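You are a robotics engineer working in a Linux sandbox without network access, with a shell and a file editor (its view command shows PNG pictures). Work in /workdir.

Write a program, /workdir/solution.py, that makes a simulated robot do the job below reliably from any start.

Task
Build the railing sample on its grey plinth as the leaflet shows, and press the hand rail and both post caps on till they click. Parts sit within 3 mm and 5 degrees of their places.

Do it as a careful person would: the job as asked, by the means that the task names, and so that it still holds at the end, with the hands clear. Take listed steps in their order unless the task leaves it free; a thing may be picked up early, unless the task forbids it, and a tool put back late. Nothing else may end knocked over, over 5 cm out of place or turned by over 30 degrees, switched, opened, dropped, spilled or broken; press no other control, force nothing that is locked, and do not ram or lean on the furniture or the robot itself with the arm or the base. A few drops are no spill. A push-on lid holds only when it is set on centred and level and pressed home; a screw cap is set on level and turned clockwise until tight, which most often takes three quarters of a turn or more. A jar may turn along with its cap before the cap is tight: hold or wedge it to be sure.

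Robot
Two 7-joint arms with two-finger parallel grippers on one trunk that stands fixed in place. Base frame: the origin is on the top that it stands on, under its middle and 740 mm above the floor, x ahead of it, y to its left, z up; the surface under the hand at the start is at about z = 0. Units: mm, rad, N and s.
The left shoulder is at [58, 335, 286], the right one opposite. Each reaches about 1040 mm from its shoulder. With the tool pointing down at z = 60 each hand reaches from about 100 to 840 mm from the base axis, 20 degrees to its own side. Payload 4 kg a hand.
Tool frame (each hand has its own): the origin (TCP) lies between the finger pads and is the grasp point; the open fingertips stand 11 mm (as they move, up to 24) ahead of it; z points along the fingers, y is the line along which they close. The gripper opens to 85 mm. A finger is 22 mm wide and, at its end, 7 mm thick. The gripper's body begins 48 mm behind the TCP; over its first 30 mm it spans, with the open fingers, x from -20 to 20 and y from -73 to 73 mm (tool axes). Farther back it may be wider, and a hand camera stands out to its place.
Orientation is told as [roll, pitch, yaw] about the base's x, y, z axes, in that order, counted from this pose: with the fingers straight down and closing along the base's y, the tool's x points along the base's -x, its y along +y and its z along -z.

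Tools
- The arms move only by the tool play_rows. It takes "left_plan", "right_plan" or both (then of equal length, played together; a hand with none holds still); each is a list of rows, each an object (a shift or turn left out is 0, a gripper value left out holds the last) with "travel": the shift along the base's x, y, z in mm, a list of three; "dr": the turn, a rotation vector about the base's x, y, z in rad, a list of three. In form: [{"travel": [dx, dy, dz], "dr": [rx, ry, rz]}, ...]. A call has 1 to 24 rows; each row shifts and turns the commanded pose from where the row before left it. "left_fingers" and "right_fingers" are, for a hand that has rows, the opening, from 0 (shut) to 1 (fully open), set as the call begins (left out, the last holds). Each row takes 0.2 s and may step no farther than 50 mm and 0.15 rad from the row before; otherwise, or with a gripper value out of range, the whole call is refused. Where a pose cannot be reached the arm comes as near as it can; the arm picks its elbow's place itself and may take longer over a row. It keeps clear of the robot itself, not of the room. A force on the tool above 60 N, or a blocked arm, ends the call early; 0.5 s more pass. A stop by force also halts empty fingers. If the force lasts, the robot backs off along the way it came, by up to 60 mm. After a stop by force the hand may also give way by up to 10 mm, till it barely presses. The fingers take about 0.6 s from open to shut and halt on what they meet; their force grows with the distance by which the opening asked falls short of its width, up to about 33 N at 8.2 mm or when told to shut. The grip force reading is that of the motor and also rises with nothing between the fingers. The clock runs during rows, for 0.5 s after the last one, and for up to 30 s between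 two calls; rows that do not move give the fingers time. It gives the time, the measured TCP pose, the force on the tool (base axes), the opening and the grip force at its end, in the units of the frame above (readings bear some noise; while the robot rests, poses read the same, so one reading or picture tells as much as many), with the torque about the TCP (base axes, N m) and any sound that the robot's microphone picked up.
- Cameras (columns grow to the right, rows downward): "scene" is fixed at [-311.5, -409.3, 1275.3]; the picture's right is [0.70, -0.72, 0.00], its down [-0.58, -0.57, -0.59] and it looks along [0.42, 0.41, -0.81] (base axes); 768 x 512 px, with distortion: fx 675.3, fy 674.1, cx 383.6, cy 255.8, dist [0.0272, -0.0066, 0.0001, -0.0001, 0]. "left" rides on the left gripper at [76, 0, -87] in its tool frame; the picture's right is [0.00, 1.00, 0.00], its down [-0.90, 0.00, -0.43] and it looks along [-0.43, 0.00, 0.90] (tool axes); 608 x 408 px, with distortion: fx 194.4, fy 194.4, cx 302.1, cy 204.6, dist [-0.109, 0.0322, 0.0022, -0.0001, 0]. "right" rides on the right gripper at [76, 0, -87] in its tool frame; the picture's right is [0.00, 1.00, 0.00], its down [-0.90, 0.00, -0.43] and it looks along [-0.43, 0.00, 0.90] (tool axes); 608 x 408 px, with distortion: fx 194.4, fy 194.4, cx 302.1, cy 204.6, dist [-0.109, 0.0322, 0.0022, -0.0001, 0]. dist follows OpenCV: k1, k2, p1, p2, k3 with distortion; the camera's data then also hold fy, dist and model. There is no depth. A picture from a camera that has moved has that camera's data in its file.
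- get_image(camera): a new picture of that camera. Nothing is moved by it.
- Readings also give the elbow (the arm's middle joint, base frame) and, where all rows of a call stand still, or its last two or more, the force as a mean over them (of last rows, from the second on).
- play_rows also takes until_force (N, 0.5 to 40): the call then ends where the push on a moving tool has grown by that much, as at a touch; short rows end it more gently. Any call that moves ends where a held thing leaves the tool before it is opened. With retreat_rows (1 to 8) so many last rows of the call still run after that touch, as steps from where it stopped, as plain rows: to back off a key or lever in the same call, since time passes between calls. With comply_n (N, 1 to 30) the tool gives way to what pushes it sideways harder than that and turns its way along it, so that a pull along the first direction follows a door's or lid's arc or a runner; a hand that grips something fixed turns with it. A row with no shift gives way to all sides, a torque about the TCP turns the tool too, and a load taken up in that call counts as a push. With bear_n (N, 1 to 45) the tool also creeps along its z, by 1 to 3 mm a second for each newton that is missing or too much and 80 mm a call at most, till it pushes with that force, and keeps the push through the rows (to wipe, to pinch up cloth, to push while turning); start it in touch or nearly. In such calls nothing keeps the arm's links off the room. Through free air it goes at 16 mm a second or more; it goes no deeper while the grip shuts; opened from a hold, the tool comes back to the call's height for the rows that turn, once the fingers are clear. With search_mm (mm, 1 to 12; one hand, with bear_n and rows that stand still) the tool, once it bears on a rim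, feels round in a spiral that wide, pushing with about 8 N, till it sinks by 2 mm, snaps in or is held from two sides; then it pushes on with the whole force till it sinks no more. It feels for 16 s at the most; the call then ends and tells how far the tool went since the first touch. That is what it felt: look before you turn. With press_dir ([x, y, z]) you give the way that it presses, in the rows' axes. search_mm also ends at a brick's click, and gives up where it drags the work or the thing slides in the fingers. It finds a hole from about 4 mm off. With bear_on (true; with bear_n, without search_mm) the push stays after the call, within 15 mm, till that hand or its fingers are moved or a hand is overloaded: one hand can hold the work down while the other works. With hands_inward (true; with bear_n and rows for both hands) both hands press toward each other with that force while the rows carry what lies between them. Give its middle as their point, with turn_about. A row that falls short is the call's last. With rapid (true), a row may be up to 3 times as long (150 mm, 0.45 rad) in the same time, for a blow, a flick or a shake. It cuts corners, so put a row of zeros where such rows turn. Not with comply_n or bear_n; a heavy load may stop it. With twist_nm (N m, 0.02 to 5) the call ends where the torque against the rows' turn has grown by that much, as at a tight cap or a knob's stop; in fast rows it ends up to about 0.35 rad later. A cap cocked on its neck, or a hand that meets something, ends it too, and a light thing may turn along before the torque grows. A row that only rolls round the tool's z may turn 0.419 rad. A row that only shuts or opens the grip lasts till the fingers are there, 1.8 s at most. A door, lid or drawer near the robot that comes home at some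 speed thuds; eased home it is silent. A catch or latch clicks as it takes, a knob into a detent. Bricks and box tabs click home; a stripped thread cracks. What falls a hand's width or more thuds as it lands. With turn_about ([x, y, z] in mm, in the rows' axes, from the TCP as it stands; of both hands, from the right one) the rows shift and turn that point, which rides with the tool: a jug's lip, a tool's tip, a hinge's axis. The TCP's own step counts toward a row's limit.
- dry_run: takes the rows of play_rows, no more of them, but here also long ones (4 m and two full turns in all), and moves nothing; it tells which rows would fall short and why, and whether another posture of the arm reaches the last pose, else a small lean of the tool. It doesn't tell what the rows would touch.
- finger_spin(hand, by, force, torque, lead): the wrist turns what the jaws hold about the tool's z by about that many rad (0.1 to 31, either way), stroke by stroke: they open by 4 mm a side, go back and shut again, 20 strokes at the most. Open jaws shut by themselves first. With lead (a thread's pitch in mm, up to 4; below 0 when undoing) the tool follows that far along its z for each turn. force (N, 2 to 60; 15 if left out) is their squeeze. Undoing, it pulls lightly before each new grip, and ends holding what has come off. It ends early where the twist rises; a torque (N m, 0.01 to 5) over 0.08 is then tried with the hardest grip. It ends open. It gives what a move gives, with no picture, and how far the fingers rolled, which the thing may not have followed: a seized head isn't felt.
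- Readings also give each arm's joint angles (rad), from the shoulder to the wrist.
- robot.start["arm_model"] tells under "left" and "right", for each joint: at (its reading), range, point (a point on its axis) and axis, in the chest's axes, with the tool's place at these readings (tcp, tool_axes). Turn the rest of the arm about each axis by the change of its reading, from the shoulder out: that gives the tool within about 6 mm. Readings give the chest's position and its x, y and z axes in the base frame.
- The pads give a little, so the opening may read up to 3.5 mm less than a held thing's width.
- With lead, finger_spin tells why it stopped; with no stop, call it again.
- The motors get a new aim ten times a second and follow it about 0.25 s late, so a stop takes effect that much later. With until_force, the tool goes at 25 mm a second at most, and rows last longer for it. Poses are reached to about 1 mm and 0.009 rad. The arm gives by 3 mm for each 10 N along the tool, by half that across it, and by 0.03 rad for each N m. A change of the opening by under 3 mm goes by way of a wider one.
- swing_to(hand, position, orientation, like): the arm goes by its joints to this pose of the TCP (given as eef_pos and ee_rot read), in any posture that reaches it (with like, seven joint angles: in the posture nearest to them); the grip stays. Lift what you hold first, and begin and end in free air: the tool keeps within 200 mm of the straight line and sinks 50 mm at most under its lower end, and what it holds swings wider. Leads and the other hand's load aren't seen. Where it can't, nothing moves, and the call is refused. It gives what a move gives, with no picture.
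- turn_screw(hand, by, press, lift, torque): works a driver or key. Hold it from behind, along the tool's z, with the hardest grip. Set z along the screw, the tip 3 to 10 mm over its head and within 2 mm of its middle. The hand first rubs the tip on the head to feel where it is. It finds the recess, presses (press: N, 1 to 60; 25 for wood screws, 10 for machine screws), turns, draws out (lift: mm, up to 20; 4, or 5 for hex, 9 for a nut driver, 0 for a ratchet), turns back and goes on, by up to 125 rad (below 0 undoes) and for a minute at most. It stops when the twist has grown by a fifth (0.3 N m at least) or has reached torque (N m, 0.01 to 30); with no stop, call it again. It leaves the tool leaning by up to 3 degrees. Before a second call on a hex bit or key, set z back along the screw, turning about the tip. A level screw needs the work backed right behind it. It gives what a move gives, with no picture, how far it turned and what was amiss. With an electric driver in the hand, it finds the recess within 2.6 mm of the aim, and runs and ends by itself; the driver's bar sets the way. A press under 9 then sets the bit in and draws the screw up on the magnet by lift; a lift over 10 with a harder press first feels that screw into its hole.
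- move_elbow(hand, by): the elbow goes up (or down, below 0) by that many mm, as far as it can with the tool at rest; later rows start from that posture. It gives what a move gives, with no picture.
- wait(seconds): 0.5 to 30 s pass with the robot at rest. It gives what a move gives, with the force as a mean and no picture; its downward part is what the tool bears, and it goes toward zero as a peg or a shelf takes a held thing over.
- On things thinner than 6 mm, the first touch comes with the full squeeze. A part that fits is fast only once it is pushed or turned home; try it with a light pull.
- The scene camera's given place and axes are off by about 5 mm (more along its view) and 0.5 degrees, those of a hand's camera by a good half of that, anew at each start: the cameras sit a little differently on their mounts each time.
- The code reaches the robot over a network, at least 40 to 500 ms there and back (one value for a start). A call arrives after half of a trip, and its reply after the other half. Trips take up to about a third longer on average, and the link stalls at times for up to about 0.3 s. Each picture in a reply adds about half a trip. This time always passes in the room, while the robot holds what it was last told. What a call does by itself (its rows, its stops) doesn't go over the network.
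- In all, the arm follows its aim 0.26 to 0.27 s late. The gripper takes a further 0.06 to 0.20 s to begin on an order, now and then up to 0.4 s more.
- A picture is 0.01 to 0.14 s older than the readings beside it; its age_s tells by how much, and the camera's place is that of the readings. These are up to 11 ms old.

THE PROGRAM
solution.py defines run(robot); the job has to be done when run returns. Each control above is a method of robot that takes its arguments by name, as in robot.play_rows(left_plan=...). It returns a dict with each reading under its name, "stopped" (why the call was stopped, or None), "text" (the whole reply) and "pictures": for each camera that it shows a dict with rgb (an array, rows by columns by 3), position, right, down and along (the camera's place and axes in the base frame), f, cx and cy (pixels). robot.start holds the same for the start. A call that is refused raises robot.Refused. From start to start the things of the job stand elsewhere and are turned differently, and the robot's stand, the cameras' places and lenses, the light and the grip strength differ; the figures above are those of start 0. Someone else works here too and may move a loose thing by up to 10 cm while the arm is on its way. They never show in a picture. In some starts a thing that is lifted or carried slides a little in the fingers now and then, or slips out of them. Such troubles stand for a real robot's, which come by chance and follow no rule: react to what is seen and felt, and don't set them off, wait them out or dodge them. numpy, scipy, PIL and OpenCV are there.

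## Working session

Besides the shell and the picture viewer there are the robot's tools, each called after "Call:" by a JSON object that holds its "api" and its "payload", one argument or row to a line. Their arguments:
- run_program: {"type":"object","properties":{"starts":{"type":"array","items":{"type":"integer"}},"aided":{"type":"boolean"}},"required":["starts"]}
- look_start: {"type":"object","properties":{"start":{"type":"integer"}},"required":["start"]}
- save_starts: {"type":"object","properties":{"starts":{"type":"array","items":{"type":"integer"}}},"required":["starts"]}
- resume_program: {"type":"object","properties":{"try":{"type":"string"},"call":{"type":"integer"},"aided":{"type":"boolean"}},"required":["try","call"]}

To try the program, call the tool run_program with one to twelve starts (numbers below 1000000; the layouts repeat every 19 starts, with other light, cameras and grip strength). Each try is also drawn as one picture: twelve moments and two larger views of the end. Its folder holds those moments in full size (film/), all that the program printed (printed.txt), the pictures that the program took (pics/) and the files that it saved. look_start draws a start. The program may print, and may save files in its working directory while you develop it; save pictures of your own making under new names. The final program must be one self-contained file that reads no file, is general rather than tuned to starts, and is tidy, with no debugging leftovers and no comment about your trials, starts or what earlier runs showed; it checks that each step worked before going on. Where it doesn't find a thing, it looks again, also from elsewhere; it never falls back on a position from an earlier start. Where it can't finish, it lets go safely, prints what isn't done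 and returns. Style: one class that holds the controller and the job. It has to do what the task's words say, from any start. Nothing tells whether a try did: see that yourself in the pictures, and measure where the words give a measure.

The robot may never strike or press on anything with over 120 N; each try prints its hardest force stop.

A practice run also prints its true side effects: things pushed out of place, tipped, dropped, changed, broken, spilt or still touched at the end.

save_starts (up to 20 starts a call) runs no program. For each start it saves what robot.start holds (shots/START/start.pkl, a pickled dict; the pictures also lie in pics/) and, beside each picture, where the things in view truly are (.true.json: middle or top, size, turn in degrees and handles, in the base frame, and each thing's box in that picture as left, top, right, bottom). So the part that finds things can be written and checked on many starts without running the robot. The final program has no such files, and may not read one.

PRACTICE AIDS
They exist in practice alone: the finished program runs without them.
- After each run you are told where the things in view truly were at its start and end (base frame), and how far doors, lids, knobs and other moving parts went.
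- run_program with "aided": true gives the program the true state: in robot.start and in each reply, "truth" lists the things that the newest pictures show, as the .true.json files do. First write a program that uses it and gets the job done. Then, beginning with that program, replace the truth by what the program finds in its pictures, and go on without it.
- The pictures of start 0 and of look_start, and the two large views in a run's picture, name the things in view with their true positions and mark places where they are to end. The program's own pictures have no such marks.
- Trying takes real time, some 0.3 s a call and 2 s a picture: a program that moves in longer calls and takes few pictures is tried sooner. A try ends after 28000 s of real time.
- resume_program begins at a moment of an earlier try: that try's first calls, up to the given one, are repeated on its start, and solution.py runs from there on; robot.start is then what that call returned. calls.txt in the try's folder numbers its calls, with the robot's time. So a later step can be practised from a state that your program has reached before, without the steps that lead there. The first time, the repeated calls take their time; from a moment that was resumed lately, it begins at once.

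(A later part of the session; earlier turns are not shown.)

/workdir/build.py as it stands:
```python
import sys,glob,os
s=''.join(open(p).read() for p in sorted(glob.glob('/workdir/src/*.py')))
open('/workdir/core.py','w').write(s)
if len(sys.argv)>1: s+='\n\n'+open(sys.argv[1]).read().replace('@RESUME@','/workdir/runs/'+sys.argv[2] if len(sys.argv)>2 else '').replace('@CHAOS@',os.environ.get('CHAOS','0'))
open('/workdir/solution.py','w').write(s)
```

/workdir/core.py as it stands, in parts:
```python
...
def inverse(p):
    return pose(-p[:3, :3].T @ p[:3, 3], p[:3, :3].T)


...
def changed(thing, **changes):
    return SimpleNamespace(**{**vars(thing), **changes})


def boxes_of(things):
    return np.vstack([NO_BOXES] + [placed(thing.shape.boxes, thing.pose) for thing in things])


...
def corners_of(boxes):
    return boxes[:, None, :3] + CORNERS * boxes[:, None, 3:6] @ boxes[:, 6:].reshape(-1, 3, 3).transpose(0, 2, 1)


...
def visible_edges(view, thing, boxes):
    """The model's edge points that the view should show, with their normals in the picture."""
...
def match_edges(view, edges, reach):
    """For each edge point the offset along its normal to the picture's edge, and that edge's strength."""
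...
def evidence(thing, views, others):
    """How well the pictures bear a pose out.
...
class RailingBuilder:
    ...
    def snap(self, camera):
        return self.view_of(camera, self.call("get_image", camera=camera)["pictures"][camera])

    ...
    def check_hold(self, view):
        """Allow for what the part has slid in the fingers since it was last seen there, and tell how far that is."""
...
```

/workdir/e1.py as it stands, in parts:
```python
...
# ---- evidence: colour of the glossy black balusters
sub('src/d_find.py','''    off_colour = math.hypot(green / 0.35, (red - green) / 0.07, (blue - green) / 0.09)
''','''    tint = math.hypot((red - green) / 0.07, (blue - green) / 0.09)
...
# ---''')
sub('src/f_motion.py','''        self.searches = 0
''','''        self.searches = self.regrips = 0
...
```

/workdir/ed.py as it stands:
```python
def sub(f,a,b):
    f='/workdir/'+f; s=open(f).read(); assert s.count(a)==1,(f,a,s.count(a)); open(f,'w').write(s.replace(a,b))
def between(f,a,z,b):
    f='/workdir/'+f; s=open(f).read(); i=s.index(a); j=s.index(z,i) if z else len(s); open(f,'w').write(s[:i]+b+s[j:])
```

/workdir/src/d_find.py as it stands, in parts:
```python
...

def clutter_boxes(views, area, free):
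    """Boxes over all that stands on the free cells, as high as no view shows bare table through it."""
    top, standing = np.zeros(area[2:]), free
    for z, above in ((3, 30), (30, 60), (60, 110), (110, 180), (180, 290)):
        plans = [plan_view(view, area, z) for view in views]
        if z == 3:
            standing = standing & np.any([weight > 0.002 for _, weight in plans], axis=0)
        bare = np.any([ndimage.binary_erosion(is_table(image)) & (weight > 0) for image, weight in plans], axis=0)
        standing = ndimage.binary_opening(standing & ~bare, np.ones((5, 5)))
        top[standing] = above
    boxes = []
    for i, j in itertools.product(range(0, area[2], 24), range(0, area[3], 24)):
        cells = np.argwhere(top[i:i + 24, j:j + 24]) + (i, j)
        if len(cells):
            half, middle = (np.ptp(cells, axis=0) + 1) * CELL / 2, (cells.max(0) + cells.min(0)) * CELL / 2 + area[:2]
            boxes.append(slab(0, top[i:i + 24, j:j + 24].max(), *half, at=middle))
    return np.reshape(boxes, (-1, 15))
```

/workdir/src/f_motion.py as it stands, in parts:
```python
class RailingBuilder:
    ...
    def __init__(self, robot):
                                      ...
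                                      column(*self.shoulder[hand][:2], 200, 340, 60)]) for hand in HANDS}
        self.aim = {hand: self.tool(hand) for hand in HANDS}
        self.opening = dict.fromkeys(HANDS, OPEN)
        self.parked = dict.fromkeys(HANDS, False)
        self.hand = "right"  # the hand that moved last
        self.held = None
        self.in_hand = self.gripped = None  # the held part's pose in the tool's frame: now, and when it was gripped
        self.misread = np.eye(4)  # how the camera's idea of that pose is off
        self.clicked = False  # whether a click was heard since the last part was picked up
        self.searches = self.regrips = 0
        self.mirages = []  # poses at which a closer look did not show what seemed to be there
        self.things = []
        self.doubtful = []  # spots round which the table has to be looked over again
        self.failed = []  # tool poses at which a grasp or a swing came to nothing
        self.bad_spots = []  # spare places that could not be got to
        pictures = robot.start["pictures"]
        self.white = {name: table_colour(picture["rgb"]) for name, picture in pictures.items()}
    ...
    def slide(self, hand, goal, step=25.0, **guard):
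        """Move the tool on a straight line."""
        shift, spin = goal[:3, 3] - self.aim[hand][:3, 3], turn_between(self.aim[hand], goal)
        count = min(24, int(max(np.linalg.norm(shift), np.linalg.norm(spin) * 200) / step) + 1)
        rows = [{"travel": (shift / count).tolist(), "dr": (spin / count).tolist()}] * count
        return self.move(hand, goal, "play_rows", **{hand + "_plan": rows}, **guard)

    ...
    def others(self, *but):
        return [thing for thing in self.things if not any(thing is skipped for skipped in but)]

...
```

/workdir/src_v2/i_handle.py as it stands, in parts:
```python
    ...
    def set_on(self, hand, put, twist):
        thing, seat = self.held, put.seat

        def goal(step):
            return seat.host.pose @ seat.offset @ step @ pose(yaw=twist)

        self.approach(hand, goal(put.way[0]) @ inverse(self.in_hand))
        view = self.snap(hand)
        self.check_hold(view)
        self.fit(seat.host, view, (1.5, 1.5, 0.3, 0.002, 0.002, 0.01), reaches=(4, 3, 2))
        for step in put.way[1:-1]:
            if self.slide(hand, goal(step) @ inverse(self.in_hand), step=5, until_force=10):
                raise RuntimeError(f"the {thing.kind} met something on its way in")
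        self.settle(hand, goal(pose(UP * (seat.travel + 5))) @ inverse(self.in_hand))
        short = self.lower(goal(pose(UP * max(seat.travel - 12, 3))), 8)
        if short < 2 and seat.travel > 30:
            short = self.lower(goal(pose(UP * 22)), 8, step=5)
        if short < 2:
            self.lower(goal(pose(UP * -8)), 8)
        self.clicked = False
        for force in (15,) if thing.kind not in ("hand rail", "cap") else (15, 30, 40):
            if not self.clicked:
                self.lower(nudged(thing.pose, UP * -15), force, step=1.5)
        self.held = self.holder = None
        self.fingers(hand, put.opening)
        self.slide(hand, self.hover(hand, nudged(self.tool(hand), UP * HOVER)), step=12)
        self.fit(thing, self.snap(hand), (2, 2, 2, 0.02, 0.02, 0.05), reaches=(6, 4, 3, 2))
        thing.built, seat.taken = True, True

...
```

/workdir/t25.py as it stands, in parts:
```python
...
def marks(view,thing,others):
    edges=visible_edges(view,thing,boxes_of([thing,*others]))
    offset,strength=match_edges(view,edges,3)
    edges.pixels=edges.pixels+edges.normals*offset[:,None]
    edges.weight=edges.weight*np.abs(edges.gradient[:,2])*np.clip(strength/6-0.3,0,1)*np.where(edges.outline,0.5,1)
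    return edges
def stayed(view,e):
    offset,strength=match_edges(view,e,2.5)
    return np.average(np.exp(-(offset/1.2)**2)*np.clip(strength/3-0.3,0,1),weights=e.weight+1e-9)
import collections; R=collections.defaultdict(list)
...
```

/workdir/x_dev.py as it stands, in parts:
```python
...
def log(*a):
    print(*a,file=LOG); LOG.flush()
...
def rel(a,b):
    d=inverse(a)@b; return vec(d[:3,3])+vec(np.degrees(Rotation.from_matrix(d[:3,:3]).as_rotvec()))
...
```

```bash
cd /workdir && cat src/i_handle.py; cat x_dev.py
```

```text
    # ------------------------------------------------------------------------ picking up

    def pick_up(self, plan):
        """Look at the part from over it, grip it and lift it off."""
        hand, thing, grasp, width = plan.hand, plan.thing, plan.grasp, HOLDS[plan.thing.kind][0]
        thing.pose, tool = plan.frame, plan.pick.tools[-1]
        self.fingers(hand, plan.pick.opening)
        tips = heights_of(placed(finger_boxes(plan.pick.opening), tool))[0]
        clear = min(heights_of(boxes_of([thing]))[1] - tips, 45) + 8
        self.approach(hand, raised(tool, clear + (70 if "rail" in thing.kind else 6)))
        racked = thing.kind == "baluster" and thing.pose[2, 2] > 0.9
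        found = self.fit(thing, self.snap(hand), (4, 4, 0.01, 1e-4, 1e-4, 1e-4) if racked else ON_TABLE,
                         self.others(thing))
        if found is None:
            self.lose(thing)
            self.mirages.append(thing.pose)
            raise Trouble(f"the {thing.kind} is not where it was")
        thing.pose = found
        tool = self.grip_frame(thing) @ grasp
        self.settle(hand, raised(tool, clear))
        if (self.slide(hand, tool, step=4, until_force=5) or self.force(hand) > 4
                or abs(self.fingers(hand, 0) - width) > 2.5):
            self.lose(thing)
            self.fingers(hand, plan.pick.opening)
            raise Trouble(f"the fingers did not get round the {thing.kind}")
        in_hand, axes = inverse(self.tool(hand)) @ thing.pose, inverse(grasp)[:3, :3]
        axes = turn((0, Rotation.from_matrix(in_hand[:3, :3] @ axes.T).as_rotvec()[1], 0)) @ axes
        self.held, self.in_hand, self.clicked = thing, pose(in_hand[:3, 3] * (1, 0, 1), axes), False
        seen = self.seen_in_hand(self.snap(hand), [], (1, 0.5, 1, 0.01, 0.02, 0.01), (3, 2, 2))
        self.gripped, self.misread = self.in_hand, np.eye(4) if seen is None else seen @ inverse(self.in_hand)
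        if self.slide(hand, raised(self.aim[hand], 14), step=4, until_force=15):
            raise Trouble(f"the {thing.kind} cannot be lifted")

    def seen_in_hand(self, view, starts, doubt, reaches):
        """The held part's pose in the tool's frame as the view shows it, or None."""
        tool, thing = self.tool(self.hand), self.held
        found = self.fit(thing, view, doubt, self.others(thing), tool[:3, :3], reaches, starts)
        return None if found is None else inverse(tool) @ found

    def check_hold(self, view):
        """Allow for what the part has slid in the fingers since it was last seen there, and tell how far that is."""
        tool, thing, before = self.tool(self.hand), self.held, self.misread @ self.in_hand
        old = evidence(changed(thing, pose=tool @ before), [view], self.others(thing))
        if old.support > 0.8:
            return 0.0
        drops = np.arange(-3, headroom(thing.kind), 3)
        slides = [(0, drop, 0) for drop in drops] + [(side, drop, 0) for side in (-6, 6) for drop in drops[1::3]]
        slides += [(0, drop, angle) for angle in (-0.3, -0.2, -0.1, 0.1, 0.2, 0.3) for drop in drops[1::2]]
        starts = [raised(tool @ pose((side, 0, 0), turn((0, angle, 0))) @ self.gripped, -drop)
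                  for side, drop, angle in slides]
        now = self.seen_in_hand(view, starts, (4, 0.5, 4, 0.01, 0.08, 0.01), (6, 4, 2.5, 2))
        if now is None:
            return math.inf
        new = evidence(changed(thing, pose=tool @ now), [view], self.others(thing))
        if new.support < old.support + 0.1 or new.support * new.seen < 1.05 * old.support * old.seen:
            return 0.0
        self.in_hand = inverse(self.misread) @ now
        thing.pose = tool @ self.in_hand
        return np.linalg.norm(apply(now, thing.shape.points) - apply(before, thing.shape.points), axis=1).max()

    def trust_hold(self, view):
        """Tell whether the part has slid a little in the fingers; one that has slid far is to be gripped anew."""
        slid = self.check_hold(view)
        if slid > 4 and self.regrips < 2:
            self.regrips += 1
            raise Trouble(f"the {self.held.kind} has slid in the fingers")
        return 0 < slid < math.inf

    def drag(self, plan):
        """Draw a part into the open, where the fingers can get round it."""
        hand, thing, (_, start, end) = plan.hand, plan.thing, plan.leg.tools
        self.failed.append(end)
        self.park(other_hand(hand), plan.room)
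        self.fingers(hand, 0)
        self.approach(hand, raised(start, min(heights_of(boxes_of([thing]))[1] - middle_of(thing)[2], 40) + 8))
        self.lose(thing, nudged(thing.pose, (end - start)[:3, 3]))
        if self.slide(hand, start, step=2, until_force=4):
            self.slide(hand, raised(self.tool(hand), -2))
        self.slide(hand, nudged(self.aim[hand], (end - start)[:3, 3]), step=4, until_force=15)

    # ------------------------------------------------------------------------ setting on

    def take_aim(self, seat):
        """Look at the held part and at what it is to be set on."""
        view, host = self.snap(self.hand), seat.host
        self.trust_hold(view)
        self.follow_build(view)
        if host.kind != "plinth":
            found = self.fit(host, view, (1, 1, 0.1, 0.002, 0.002, 0.01), self.others(host), reaches=(3, 2, 2))
            host.pose = host.pose if found is None else found
        seat.pose = host.pose @ seat.offset

    def shift_part(self, goal, step, force):
        """Move the held part towards a pose; tell whether it met that much resistance."""
        return self.slide(self.hand, goal @ inverse(self.in_hand), step, until_force=force)

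    def feel_down(self, seat, height):
        """Lower the held part slowly till it bears: a rail more gently, lest a touch at its end swivel it."""
        return self.shift_part(over_seat(seat, height), *((0.7, 2) if "rail" in self.held.kind else (1.7, 5)))

    def height_over(self, seat):
        return self.held.pose[2, 3] - seat.pose[2, 3]

    def lower(self, seat):
        """Bring the held part down till it bears, slowly wherever it has to enter."""
        first, last = seat.entries[0] - 8, seat.entries[-1] + 5
        if self.height_over(seat) > first > last and self.feel_down(seat, first):
            return
        if self.height_over(seat) > last + 3 and self.shift_part(over_seat(seat, last), 5, 5):
            return
        self.feel_down(seat, -6)

    def probe(self, seat):
        """Try round about the place where the held part is blocked; tell whether it has found its way on."""
        blocked, aimed = self.height_over(seat), seat.pose
        ring = [(1, 0), (-1, 0), (0, 1), (0, -1), (0.7, 0.7), (-0.7, -0.7), (0.7, -0.7), (-0.7, 0.7)]
        for radius, (x, y) in itertools.product((1.3, 2.6), ring):
            seat.pose = aimed @ pose((radius * x, radius * y, 0))
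            self.shift_part(over_seat(seat, blocked + 2.5), 1.5, 4)
            self.feel_down(seat, blocked - 6)
            if self.clicked or self.height_over(seat) < blocked - 2.5:
                return True
        seat.pose = aimed
        return False

    def press_home(self, seat):
        """Push the held part home: lightly, or harder and harder till it clicks; tell whether it is home."""
        snaps = self.held.kind in SNAPPING
        for force in (12, 18, 25) if snaps else (10,):
            self.shift_part(over_seat(seat, -force / 2 - 6), 1.5, force)
            if self.clicked:
                break
        return self.clicked or not snaps

    def insert(self, seat):
        """Set the held part on from just over its seat, and push it home; tell whether it got there."""
        self.settle(self.hand, over_seat(seat, seat.entries[0] + 6) @ inverse(self.in_hand))
        for _ in range(5):
            self.lower(seat)
            if self.clicked or self.height_over(seat) < (4.5 if self.held.kind in SNAPPING else 2.5):
                return self.press_home(seat)
            if not (self.trust_hold(self.snap(self.hand)) or self.probe(seat)):
                break
        return self.clicked

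    def back_out(self, trail):
        """Take the hand back through these poses, from its present height on."""
        for tool in trail[::-1]:
            if tool[2, 3] > self.tool(self.hand)[2, 3] - 5:
                self.slide(self.hand, tool, 5, until_force=8)

    def work_in(self, seat, way):
        """Take the held part from over its seat along its way in; back out if it does not get home."""
        trail = [over_seat(seat, *step) @ inverse(self.in_hand) for step in way]
        try:
            for _ in range(2):
                if len(way) > 1 and self.height_over(seat) > way[1][0] + 20:
                    self.shift_part(over_seat(seat, *way[1]), 6, 4)
                self.take_aim(seat)
                if not any(self.shift_part(over_seat(seat, *step), 4, 4) for step in way[1:]) and self.insert(seat):
                    return
                blocked = self.height_over(seat)
                self.back_out(trail[1:] or trail)
            for skirt in self.all_of("skirt") if self.held.kind == "sleeve" and blocked < 25 else ():
                skirt.built &= distance(skirt.pose, seat.pose) > 20  # it is in the way, and has to be set anew
            raise Trouble(f"the {self.held.kind} does not go on")
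        except Trouble:
            if self.held is not None:
                self.back_out(trail)
            raise

    def let_go(self, plan, doubt):
        """Open the fingers, draw back, and see where the part has stayed."""
        thing, self.held = self.held, None
        self.fingers(plan.hand, plan.put.opening)
        self.withdraw(plan.hand, 60)
        thing.pose, others = plan.seat.pose, self.others(thing)
        view = self.sight(thing, others, 45 if thing.kind == "skirt" else 12)
        found = self.fit(thing, view, doubt, others)
        if found is None:
            self.lose(thing)
            raise Trouble(f"the {thing.kind} did not stay where it was set")
        thing.pose = found
        return view

    def set_on(self, plan):
        """Carry the held part to its seat, set it on, let go, and see that it sits right."""
        thing, seat = self.held, plan.seat
        if math.dist(middle_of(thing)[:2], seat.pose[:2, 3]) < 10:
            self.shift_part(over_seat(seat, *plan.way[-1]), 5, 8)
        else:
            self.bring(over_seat(seat, *plan.way[0]))
        self.work_in(seat, plan.way)
        view = self.let_go(plan, (3, 3, 3, 0.03, 0.03, 0.05))
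        self.follow_build(view)
        home = seat.host.pose @ seat.offset
        off = inverse(home) @ thing.pose
        most = 2.0 if thing.kind == "skirt" else 4.0
        if not self.clicked and (off[2, 3] > most or math.hypot(*off[:2, 3]) > 5 or off[2, 2] < math.cos(most / 55)):
            raise Trouble(f"the {thing.kind} does not sit right")
        thing.pose, thing.built, self.clicked, self.regrips = home, True, False, 0

    def set_down(self, plan):
        """Carry the held part to a spare place, lower it till it bears, and let go."""
        try:
            self.bring(over_seat(plan.seat, *plan.way[0]))
        except Trouble:
            self.bad_spots.append(plan.seat.pose[:2, 3])
            raise
        if self.check_hold(self.snap(plan.hand)):
            self.shift_part(over_seat(plan.seat, *plan.way[0]), 4, 5)
        self.shift_part(over_seat(plan.seat, -20), 2.5, 5)
        self.let_go(plan, ON_TABLE)

    # ------------------------------------------------------------------------ the job

    def open_seats(self, kind):
        """The seats for this kind of part that are ready and still empty."""
        seats = [final_seat(kind, host, pose((x, 0, z), yaw=yaw), entries)
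                 for part, host_kind, places, entries in STEPS if part == kind for x, z, yaw in places
                 for host in self.all_of(host_kind) if host.built or host_kind == "plinth"]
        return [seat for seat in seats
                if not any(thing.built and distance(thing.pose, seat.pose) < 12 for thing in self.all_of(kind))]

    def seat_of(self, thing):
        """The open seat in or on which a part lies, if any."""
        upright = max((thing.pose @ change)[2, 2] for change in symmetries(thing.kind))
        for seat in self.open_seats(thing.kind):
            offset = middle_of(thing) - middle_of(changed(thing, pose=seat.pose))
            if math.hypot(*offset[:2]) < 7 and -4 < offset[2] < seat.entries[0] + 18 and upright > 0.8:
                return seat
        return None

    def carry(self, plan):
        """Do one plan, and remember the tool's pose at which it went wrong, if it does."""
        leg = plan.pick
        try:
            self.park(other_hand(plan.hand), plan.room)
            self.pick_up(plan)
            leg = plan.put
            (self.set_on if plan.seat.host else self.set_down)(plan)
        except Trouble:
            self.failed.append(leg.tools[-1])
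            raise

    def put_down(self):
        """Set the held part, if there is one, down on a free place."""
        if self.held is not None:
            plan = self.plan_put_down()
            if plan is None:
                raise Trouble(f"there is no room to put the {self.held.kind} down")
            self.set_down(plan)

    def recover(self):
        """Get the hand empty and clear, and find out how things stand."""
        self.put_down()
        self.withdraw(self.hand, 45)
        if self.doubtful:
            self.look_again()

    def add_part(self, kind):
        """Set one part of this kind on, or bring it to where it can be taken from; one on the plinth comes first."""
        things, seats = [thing for thing in self.all_of(kind) if not thing.built], self.open_seats(kind)
        if not things:
            self.doubtful = self.doubtful or [seats[0].pose[:2, 3]]
            raise Trouble(f"no {kind} is to be found")
        things = [thing for thing in things if clearance(boxes_of([thing]), boxes_of(self.built())) < 10][:1] or things
        seat = self.seat_of(things[0])
        if seat and self.clicked:
            things[0].pose, things[0].built, self.clicked = seat.pose, True, False
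        elif plan := self.plan(things, [seat] if seat else seats) or self.plan_stopover(things, seats):
            self.carry(plan)
        elif plan := self.plan_drag(things[0]):
            self.drag(plan)
            raise Trouble(f"the {kind} had to be drawn into the open")
        else:
            self.mirages.append(things[0].pose)
            self.lose(things[0])
            raise Trouble(f"no grasp suits the {kind}")

    def build(self):
        """Go through the leaflet's steps; after a mishap, recover and try again."""
        self.survey()
        troubles, unsettled = collections.Counter(), False
        while kind := next((kind for kind, *_ in STEPS if self.open_seats(kind)), None):
            try:
                if unsettled:
                    self.recover()
                else:
                    self.add_part(kind)
                unsettled = False
            except (Trouble, self.robot.Refused) as trouble:
                troubles[kind] += 1
                unsettled = True
                if troubles[kind] > 8 + KIT[kind][0]:
                    raise
                print(f"Trying again: {trouble}.")

    def stand_clear(self):
        """Let go of what is still held, on a support, and take both hands away from the work."""
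        hand = self.hand
        with contextlib.suppress(Trouble, self.robot.Refused):
            self.put_down()
        if self.held is not None:
            width, self.held = HOLDS[self.held.kind][0], None
            self.slide(hand, raised(self.tool(hand), 20 - self.tool(hand)[2, 3]), step=5, until_force=4)
            self.fingers(hand, width + 10)
        with contextlib.suppress(Trouble, self.robot.Refused):
            self.withdraw(hand, 30)
            self.park(hand)

    def do_job(self):
        try:
            self.build()
        except (Trouble, self.robot.Refused) as trouble:
            print(f"Giving up: {trouble}.")
        finally:
            self.stand_clear()
        placed_kinds = [thing.kind for thing in self.things if thing.built]
        undone = [f"{KIT[kind][0] - placed_kinds.count(kind)} x {kind}" for kind, *_ in STEPS
                  if placed_kinds.count(kind) < KIT[kind][0]]
        print("Not set on: " + ", ".join(undone) + "." if undone else "The railing is built.")


def run(robot):
    RailingBuilder(robot).do_job()
import pickle,time,traceback,os
np.set_printoptions(precision=1,suppress=True,linewidth=220)
RESUME='@RESUME@'
LOG=None
CHAOS=@CHAOS@
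def log(*a):
    print(*a,file=LOG); LOG.flush()
def vec(v): return '('+' '.join(f'{x:.1f}' for x in v)+')'
def rel(a,b):
    d=inverse(a)@b; return vec(d[:3,3])+vec(np.degrees(Rotation.from_matrix(d[:3,:3]).as_rotvec()))
class Dev(RailingBuilder):
    n=0
    def call(self,control,**a):
        self.n+=1; robot=self.robot; outer=self
        class R:
            Refused=robot.Refused
            def __getattr__(s,name):
                def f(**a):
                    try: r=getattr(robot,name)(**a)
                    except robot.Refused as e: log(f'  #{outer.n} REFUSED',name,str(e)[:100],a.get('position')); raise
                    outer.note(name,a,r); return r
                return f
        self.robot=R()
        try: return super().call(control,**a)
        finally: self.robot=robot
    def note(self,control,a,r):
        h=a.get('hand') or a.get('camera') or ('left' if 'left_plan' in a else 'right')
        if control=='get_image': return
        extra={k.replace('until_force','uf').replace(h+'_',''):(round(v*85) if 'fingers' in k else v) for k,v in a.items() if 'plan' not in k and k not in('hand','position','orientation','like','press_dir')}
        if h+'_plan' in a and 'fingers' not in extra: extra['d']=vec(np.sum([x.get('travel',[0,0,0]) for x in a[h+'_plan']],0))
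        known=[k for k in r if k!='text']
        notes=[l[:170] for l in r['text'].split('\n') if (l.split(':')[0] not in known or 'click' in l or 'heard' in l or 'sound' in l) and not l.startswith('stopped')]
        st=(r['stopped'] or ''); st='TOUCH' if 'as much as was asked' in st else st.split('): ')[-1][:90]
        log(f"  #{self.n} {r['clock']:.0f}s {'sw' if control=='swing_to' else ''} {h[0]}",' '.join(f'{k}={v}' for k,v in extra.items()),'>',vec(r[h+'_eef_pos']),'F'+vec(r[h+'_contact_force']),'w',r[h+'_width'],st,*notes)
    def fit(self,thing,view,doubt,others,*a,**k):
        r=super().fit(thing,view,doubt,others,*a,**k); t=changed(thing,pose=thing.pose if r is None else r); e=evidence(t,[view],others)
        log(f'  #{self.n} fit',thing.kind,'FAILED' if r is None else rel(thing.pose,r),f'sup {e.support:.2f} gaps {2*(e.support-e.presence):.2f} seen {e.seen:.0f}')
        self.pics.append((self.n,thing.kind,view.camera,view.own_boxes,[(t.kind,t.pose)]+[(x.kind,x.pose) for x in self.things if x is not thing]))
        return r
    def save(self):
        d={k:v for k,v in vars(self).items() if k not in('robot','views','pics','state')}
        d['state']={k:v for k,v in self.state.items() if k not in('pictures','truth')}
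        pickle.dump(d,open(f'state_{self.n}.pkl','wb'))
    def stand_clear(self):
        log('END',sum(t.built for t in self.things)); self.save(); super().stand_clear()
    def add_part(self,kind):
        try: super().add_part(kind)
        except Trouble as e:
            if str(e).startswith('no ') or 'drawn' in str(e): log(f'TROUBLE #{self.n}',e); self.save()
            raise
    def recover(self):
        try: super().recover()
        except Trouble as e: log(f'TROUBLE #{self.n} in recovery',e); self.save(); raise
    def all_found(self):
        log('MISSING',self.missing()); return super().all_found()
    def survey(self):
        if RESUME: return
        super().survey(); log('SURVEY',[(t.kind,t.pose[:2,3].round(1).tolist(),round(math.degrees(yaw_of(t.pose)),1)) for t in self.things if t.kind!='baluster'],len(self.clutter),'cpu',time.process_time())
    def look_again(self):
        old=list(self.things); log(f'LOOK #{self.n}',np.array(self.doubtful).round().tolist()); self.save(); super().look_again()
        log('FOUND',[(t.kind,vec(apply(t.pose,t.shape.inner.mean(0))),vec(t.pose[:3,2])) for t in self.things if not any(t is o for o in old)])
    def find(self,kinds,views,area,least=0.45,fallen=False):
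        if fallen: pickle.dump(([changed(v,image=v.image.clip(0,255).astype(np.uint8),open=None) for v in views],area,self.things),open(f'look_{self.n}.pkl','wb'))
        return super().find(kinds,views,area,least,fallen)
    def withdraw(self,hand,rise):
        if self.held is not None: log('SWINGCARRY',self.held.kind)
        return super().withdraw(hand,rise)
    def probe(self,seat):
        a=seat.pose; h=self.height_over(seat); r=super().probe(seat); log(f'PROBE #{self.n} {self.held.kind} at {h:.1f}',r,rel(a,seat.pose)); return r
    def check_hold(self,view):
        a=self.in_hand; r=super().check_hold(view)
        if r: log(f'SLID #{self.n}',self.held.kind,round(r,1),rel(a,self.in_hand))
        return r
    drop=None; dropped=()
    def follow(self,hand,tools,**g):
        if self.held is not None and self.drop is not None and len(tools)>3 and not g:
            T=poses_between([self.aim[hand]]+tools,15); f=self.drop; self.drop=None
            super().follow(hand,T[1:max(2,int(len(T)*f))]); t=self.held; self.held=None
            self.fingers(hand,HOLDS[t.kind][0]+6); self.lose(t); log('DROP',t.kind,vec(t.pose[:3,3])); raise Trouble('test drop')
        return super().follow(hand,tools,**g)
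    def carry(self,plan):
        k=plan.thing.kind; key=(k,len(self.open_seats(k))); self.drop=None
        if CHAOS and key not in self.dropped:
            self.dropped+=(key,)
            if RNG.random()<CHAOS*{'baluster':0.6,'light':1.5,'cap':1.5}.get(k,1): self.drop=RNG.uniform(0.55,1.02)
        self.save(); z=plan.grasp[:3,2]
        log(f'PICK #{self.n}',plan.thing.kind,plan.hand,vec(plan.thing.pose[:3,3]),'pitch',round(math.copysign(math.acos(max(-1,min(1,-z[2]))),plan.grasp[2,0]),2),'open',plan.pick.opening,plan.put.opening,'to',vec(plan.seat.pose[:3,3]),f'cost {plan.cost:.1f} cpu',round(time.process_time()))
        try: super().carry(plan)
        except Trouble as e: log(f'TROUBLE #{self.n}',e,'at',vec(self.tool(self.hand)[:3,3])); raise
    def set_on(self,plan):
        t=self.held; self.last=None
        try: super().set_on(plan)
        finally:
            if self.last is not None: log(f'SITS #{self.n}',t.kind,rel(plan.seat.host.pose@plan.seat.offset,self.last),t.built)
    def let_go(self,plan,doubt):
        t=self.held; r=super().let_go(plan,doubt); self.last=t.pose; return r
    def set_down(self,plan):
        log(f'SETDOWN #{self.n}',self.held.kind,vec(plan.seat.pose[:3,3]),vec(plan.seat.pose[2,:3])); super().set_down(plan)
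    def drag(self,plan):
        log(f'DRAG #{self.n}',plan.thing.kind,plan.hand,[vec(t[:3,3]) for t in plan.leg.tools],vec(plan.leg.tools[0][:3,2])); super().drag(plan)
    def insert(self,seat):
        r=super().insert(seat); log(f'INSERT #{self.n}',self.held.kind,r,rel(seat.pose,self.held.pose),'clicked',self.clicked); return r
def run(robot):
    global LOG,RNG
    RNG=np.random.default_rng(int(robot.start['pictures']['scene']['rgb'].sum()) if not RESUME else 1)
    LOG=open('log.txt','w')
    if RESUME:
        b=Dev.__new__(Dev); vars(b).update(pickle.load(open(RESUME,'rb'))); b.robot=robot
        for t in b.things: t.shape=SHAPES[t.kind]
        for k,v in dict(regrips=0,bad_spots=[],misread=np.eye(4)).items(): vars(b).setdefault(k,v)
    else: b=Dev(robot)
    b.pics=[]
    try: b.do_job()
    except Exception as e: log(traceback.format_exc()); print('ERR',e)
    pickle.dump(b.pics,open('fits.pkl','wb'))
    print('built',sum(t.built for t in b.things),'cpu',round(time.process_time()))
```

```bash
cd /workdir && python - <<'E'
s=open('t25.py').read()
s=s.replace("def stayed(view,e):\n","def stayed(view,e):\n    if e is None or e.weight.sum()<0.5: return -1\n")
s=s.replace("    offset,strength=match_edges(view,edges,3)\n    edges.pixels","    if len(edges.points)<4: return None\n    offset,strength=match_edges(view,edges,3)\n    edges.pixels")
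open('t25.py','w').write(s)
E
time python t25.py 018_start{1,3,4,5,9,12,13,14,15,17} 015_start{0,2,7,10}
```

```text
skirt 28 -1:15_0#95 0.23:18_14#91 0.57:18_5#87 0.66 0.75 0.8 0.83 0.85 0.86 0.9 0.91 0.91 0.92 0.92 0.93 0.93 0.93 0.93 0.94 0.95 0.95 0.95 0.95 0.96 0.96 0.96 0.96 0.98
block 25 0.69 0.74 0.76 0.78 0.79 0.8 0.82 0.85 0.87 0.87 0.88 0.9 0.9 0.93 0.95 0.95 0.95 0.95 0.96 0.97 0.97 0.98 0.98 0.98 0.99
sleeve 29 0.27:18_14#1183 0.43:18_14#523 0.59:18_9#176 0.65 0.76 0.79 0.79 0.79 0.81 0.82 0.82 0.82 0.83 0.84 0.84 0.84 0.84 0.85 0.87 0.88 0.88 0.88 0.88 0.88 0.9 0.91 0.91 0.91 0.93
bottom rail 8 0.44:15_10#209 0.87 0.91 0.93 0.93 0.93 0.94 0.96
baluster 51 0.27:18_5#305 0.29:18_13#295 0.41:18_13#338 0.49:15_10#232 0.54:15_2#280 0.71 0.72 0.73 0.75 0.75 0.77 0.77 0.77 0.77 0.77 0.77 0.78 0.8 0.8 0.8 0.81 0.82 0.82 0.82 0.82 0.82 0.82 0.82 0.83 0.84 0.84 0.84 0.86 0.87 0.87 0.87 0.87 0.88 0.88 0.89 0.89 0.89 0.91 0.91 0.92 0.93 0.93 0.93 0.94 0.94 0.96
top rail 6 0.86 0.88 0.89 0.89 0.9 0.91
hand rail 5 0.84 0.89 0.9 0.9 0.97
light 2 0.88 0.91
cap 2 0.78 0.91
real	0m39.159s
user	0m37.496s
sys	0m1.740s
```

```bash
cd /workdir && cat ed.py && python - <<'E'
from ed import *
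sub('src/d_find.py','''def clutter_boxes(''','''def landmarks(view, thing, others):
    """Where the view shows a held part's edges, weighted by how well each would show a downward slide."""
    edges = visible_edges(view, thing, boxes_of([thing, *others]))
    if len(edges.points) < 4:
        return None
    offset, strength = match_edges(view, edges, 3)
    weight = edges.weight * np.abs(edges.gradient[:, 2]) * np.clip(strength / 6 - 0.3, 0, 1) / (1 + edges.outline)
    return changed(edges, pixels=edges.pixels + edges.normals * offset[:, None], weight=weight)


def still_there(view, marks):
    """The share of the landmarks that a later view of the same camera shows on the same pixels."""
    offset, strength = match_edges(view, marks, 2.5)
    return marks.weight @ (np.exp(-(offset / 1.2) ** 2) * np.clip(strength / 3 - 0.3, 0, 1)) / (marks.weight.sum() + 0.1)


def clutter_boxes(''')
sub('src/f_motion.py','''        self.clicked = False  #''','''        self.marks = None  # where the camera last saw the held part's edges
        self.clicked = False  #''')
sub('src/i_handle.py','''        seen = self.seen_in_hand(self.snap(hand), [], (1, 0.5, 1, 0.01, 0.02, 0.01), (3, 2, 2))
        self.gripped, self.misread = self.in_hand, np.eye(4) if seen is None else seen @ inverse(self.in_hand)
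''','''        view = self.snap(hand)
        seen = self.seen_in_hand(view, [], (1, 0.5, 1, 0.01, 0.02, 0.01), (3, 2, 2))
        self.gripped, self.misread = self.in_hand, np.eye(4) if seen is None else seen @ inverse(self.in_hand)
        self.marks = landmarks(view, self.as_seen(), self.others(thing))
''')
sub('src/i_handle.py','''    def seen_in_hand(''','''    def as_seen(self):
        """The held part where the camera should see it."""
        return changed(self.held, pose=self.tool(self.hand) @ self.misread @ self.in_hand)

    def seen_in_hand(''')
between('src/i_handle.py','''        tool, thing, before = self.tool(self.hand), self.held, self.misread @ self.in_hand''','''        drops = np''','''        if self.marks and still_there(view, self.marks) > 0.68:
            return 0.0
        tool, thing, before = self.tool(self.hand), self.held, self.as_seen()
''')
E
sed -n 40,75p src/i_handle.py
```

```text
def sub(f,a,b):
    f='/workdir/'+f; s=open(f).read(); assert s.count(a)==1,(f,a,s.count(a)); open(f,'w').write(s.replace(a,b))
def between(f,a,z,b):
    f='/workdir/'+f; s=open(f).read(); i=s.index(a); j=s.index(z,i) if z else len(s); open(f,'w').write(s[:i]+b+s[j:])

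    def seen_in_hand(self, view, starts, doubt, reaches):
        """The held part's pose in the tool's frame as the view shows it, or None."""
        tool, thing = self.tool(self.hand), self.held
        found = self.fit(thing, view, doubt, self.others(thing), tool[:3, :3], reaches, starts)
        return None if found is None else inverse(tool) @ found

    def check_hold(self, view):
        """Allow for what the part has slid in the fingers since it was last seen there, and tell how far that is."""
        if self.marks and still_there(view, self.marks) > 0.68:
            return 0.0
        tool, thing, before = self.tool(self.hand), self.held, self.as_seen()
        drops = np.arange(-3, headroom(thing.kind), 3)
        slides = [(0, drop, 0) for drop in drops] + [(side, drop, 0) for side in (-6, 6) for drop in drops[1::3]]
        slides += [(0, drop, angle) for angle in (-0.3, -0.2, -0.1, 0.1, 0.2, 0.3) for drop in drops[1::2]]
        starts = [raised(tool @ pose((side, 0, 0), turn((0, angle, 0))) @ self.gripped, -drop)
                  for side, drop, angle in slides]
        now = self.seen_in_hand(view, starts, (4, 0.5, 4, 0.01, 0.08, 0.01), (6, 4, 2.5, 2))
        if now is None:
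            return math.inf
        new = evidence(changed(thing, pose=tool @ now), [view], self.others(thing))
        if new.support < old.support + 0.1 or new.support * new.seen < 1.05 * old.support * old.seen:
            return 0.0
        self.in_hand = inverse(self.misread) @ now
        thing.pose = tool @ self.in_hand
        return np.linalg.norm(apply(now, thing.shape.points) - apply(before, thing.shape.points), axis=1).max()

    def trust_hold(self, view):
        """Tell whether the part has slid a little in the fingers; one that has slid far is to be gripped anew."""
        slid = self.check_hold(view)
        if slid > 4 and self.regrips < 2:
            self.regrips += 1
            raise Trouble(f"the {self.held.kind} has slid in the fingers")
        return 0 < slid < math.inf

    def drag(self, plan):
```

```bash
cd /workdir && python - <<'E'
from ed import *
between('src/i_handle.py','''        new = evidence(changed(thing, pose=tool @ now), [view], self.others(thing))''','''    def trust_hold''','''        after = changed(thing, pose=tool @ now)
        old, new = (evidence(guess, [view], self.others(thing)) for guess in (before, after))
        if new.support < old.support + 0.1 or new.support * new.seen < 1.05 * old.support * old.seen:
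            return 0.0
        self.in_hand, self.marks = inverse(self.misread) @ now, landmarks(view, after, self.others(thing))
        thing.pose = tool @ self.in_hand
        return np.linalg.norm(corners_of(boxes_of([after])) - corners_of(boxes_of([before])), axis=-1).max()

''')
sub('x_dev.py',"misread=np.eye(4)).items()","misread=np.eye(4),marks=None).items()")
sub('x_dev.py',"""        a=self.in_hand; r=super().check_hold(view)
        if r: log(f'SLID #{self.n}',self.held.kind,round(r,1),rel(a,self.in_hand))""","""        a=self.in_hand; st=still_there(view,self.marks) if self.marks else -1; r=super().check_hold(view)
        log(f'SLID #{self.n}' if r else f'HOLD #{self.n}',self.held.kind,f'still {st:.2f}',round(r,1),rel(a,self.in_hand))""")
E
python build.py x_dev.py && python -c "import solution" && awk 'length>120' core.py | head; python -m pyflakes core.py 2>/dev/null | head
```

```text
    return marks.weight @ (np.exp(-(offset / 1.2) ** 2) * np.clip(strength / 3 - 0.3, 0, 1)) / (marks.weight.sum() + 0.1)
```

```bash
cd /workdir && python - <<'E'
from ed import *
sub('src/d_find.py','''    return marks.weight @ (np.exp(-(offset / 1.2) ** 2) * np.clip(strength / 3 - 0.3, 0, 1)) / (marks.weight.sum() + 0.1)
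''','''    there = np.exp(-(offset / 1.2) ** 2) * np.clip(strength / 3 - 0.3, 0, 1)
    return marks.weight @ there / (marks.weight.sum() + 0.1)
''')
E
python build.py x_dev.py && python -c "import solution" && rm -rf src_v5 && cp -r src src_v5; df -h /workdir | tail -1; du -sh runs; free -m
```

```text
/dev/vda        252G  2.8G   79G   4% /
1.3G	runs
               total        used        free      shared  buff/cache   available
Mem:            3984         366        3353          13         490        3618
Swap:              0           0           0
```

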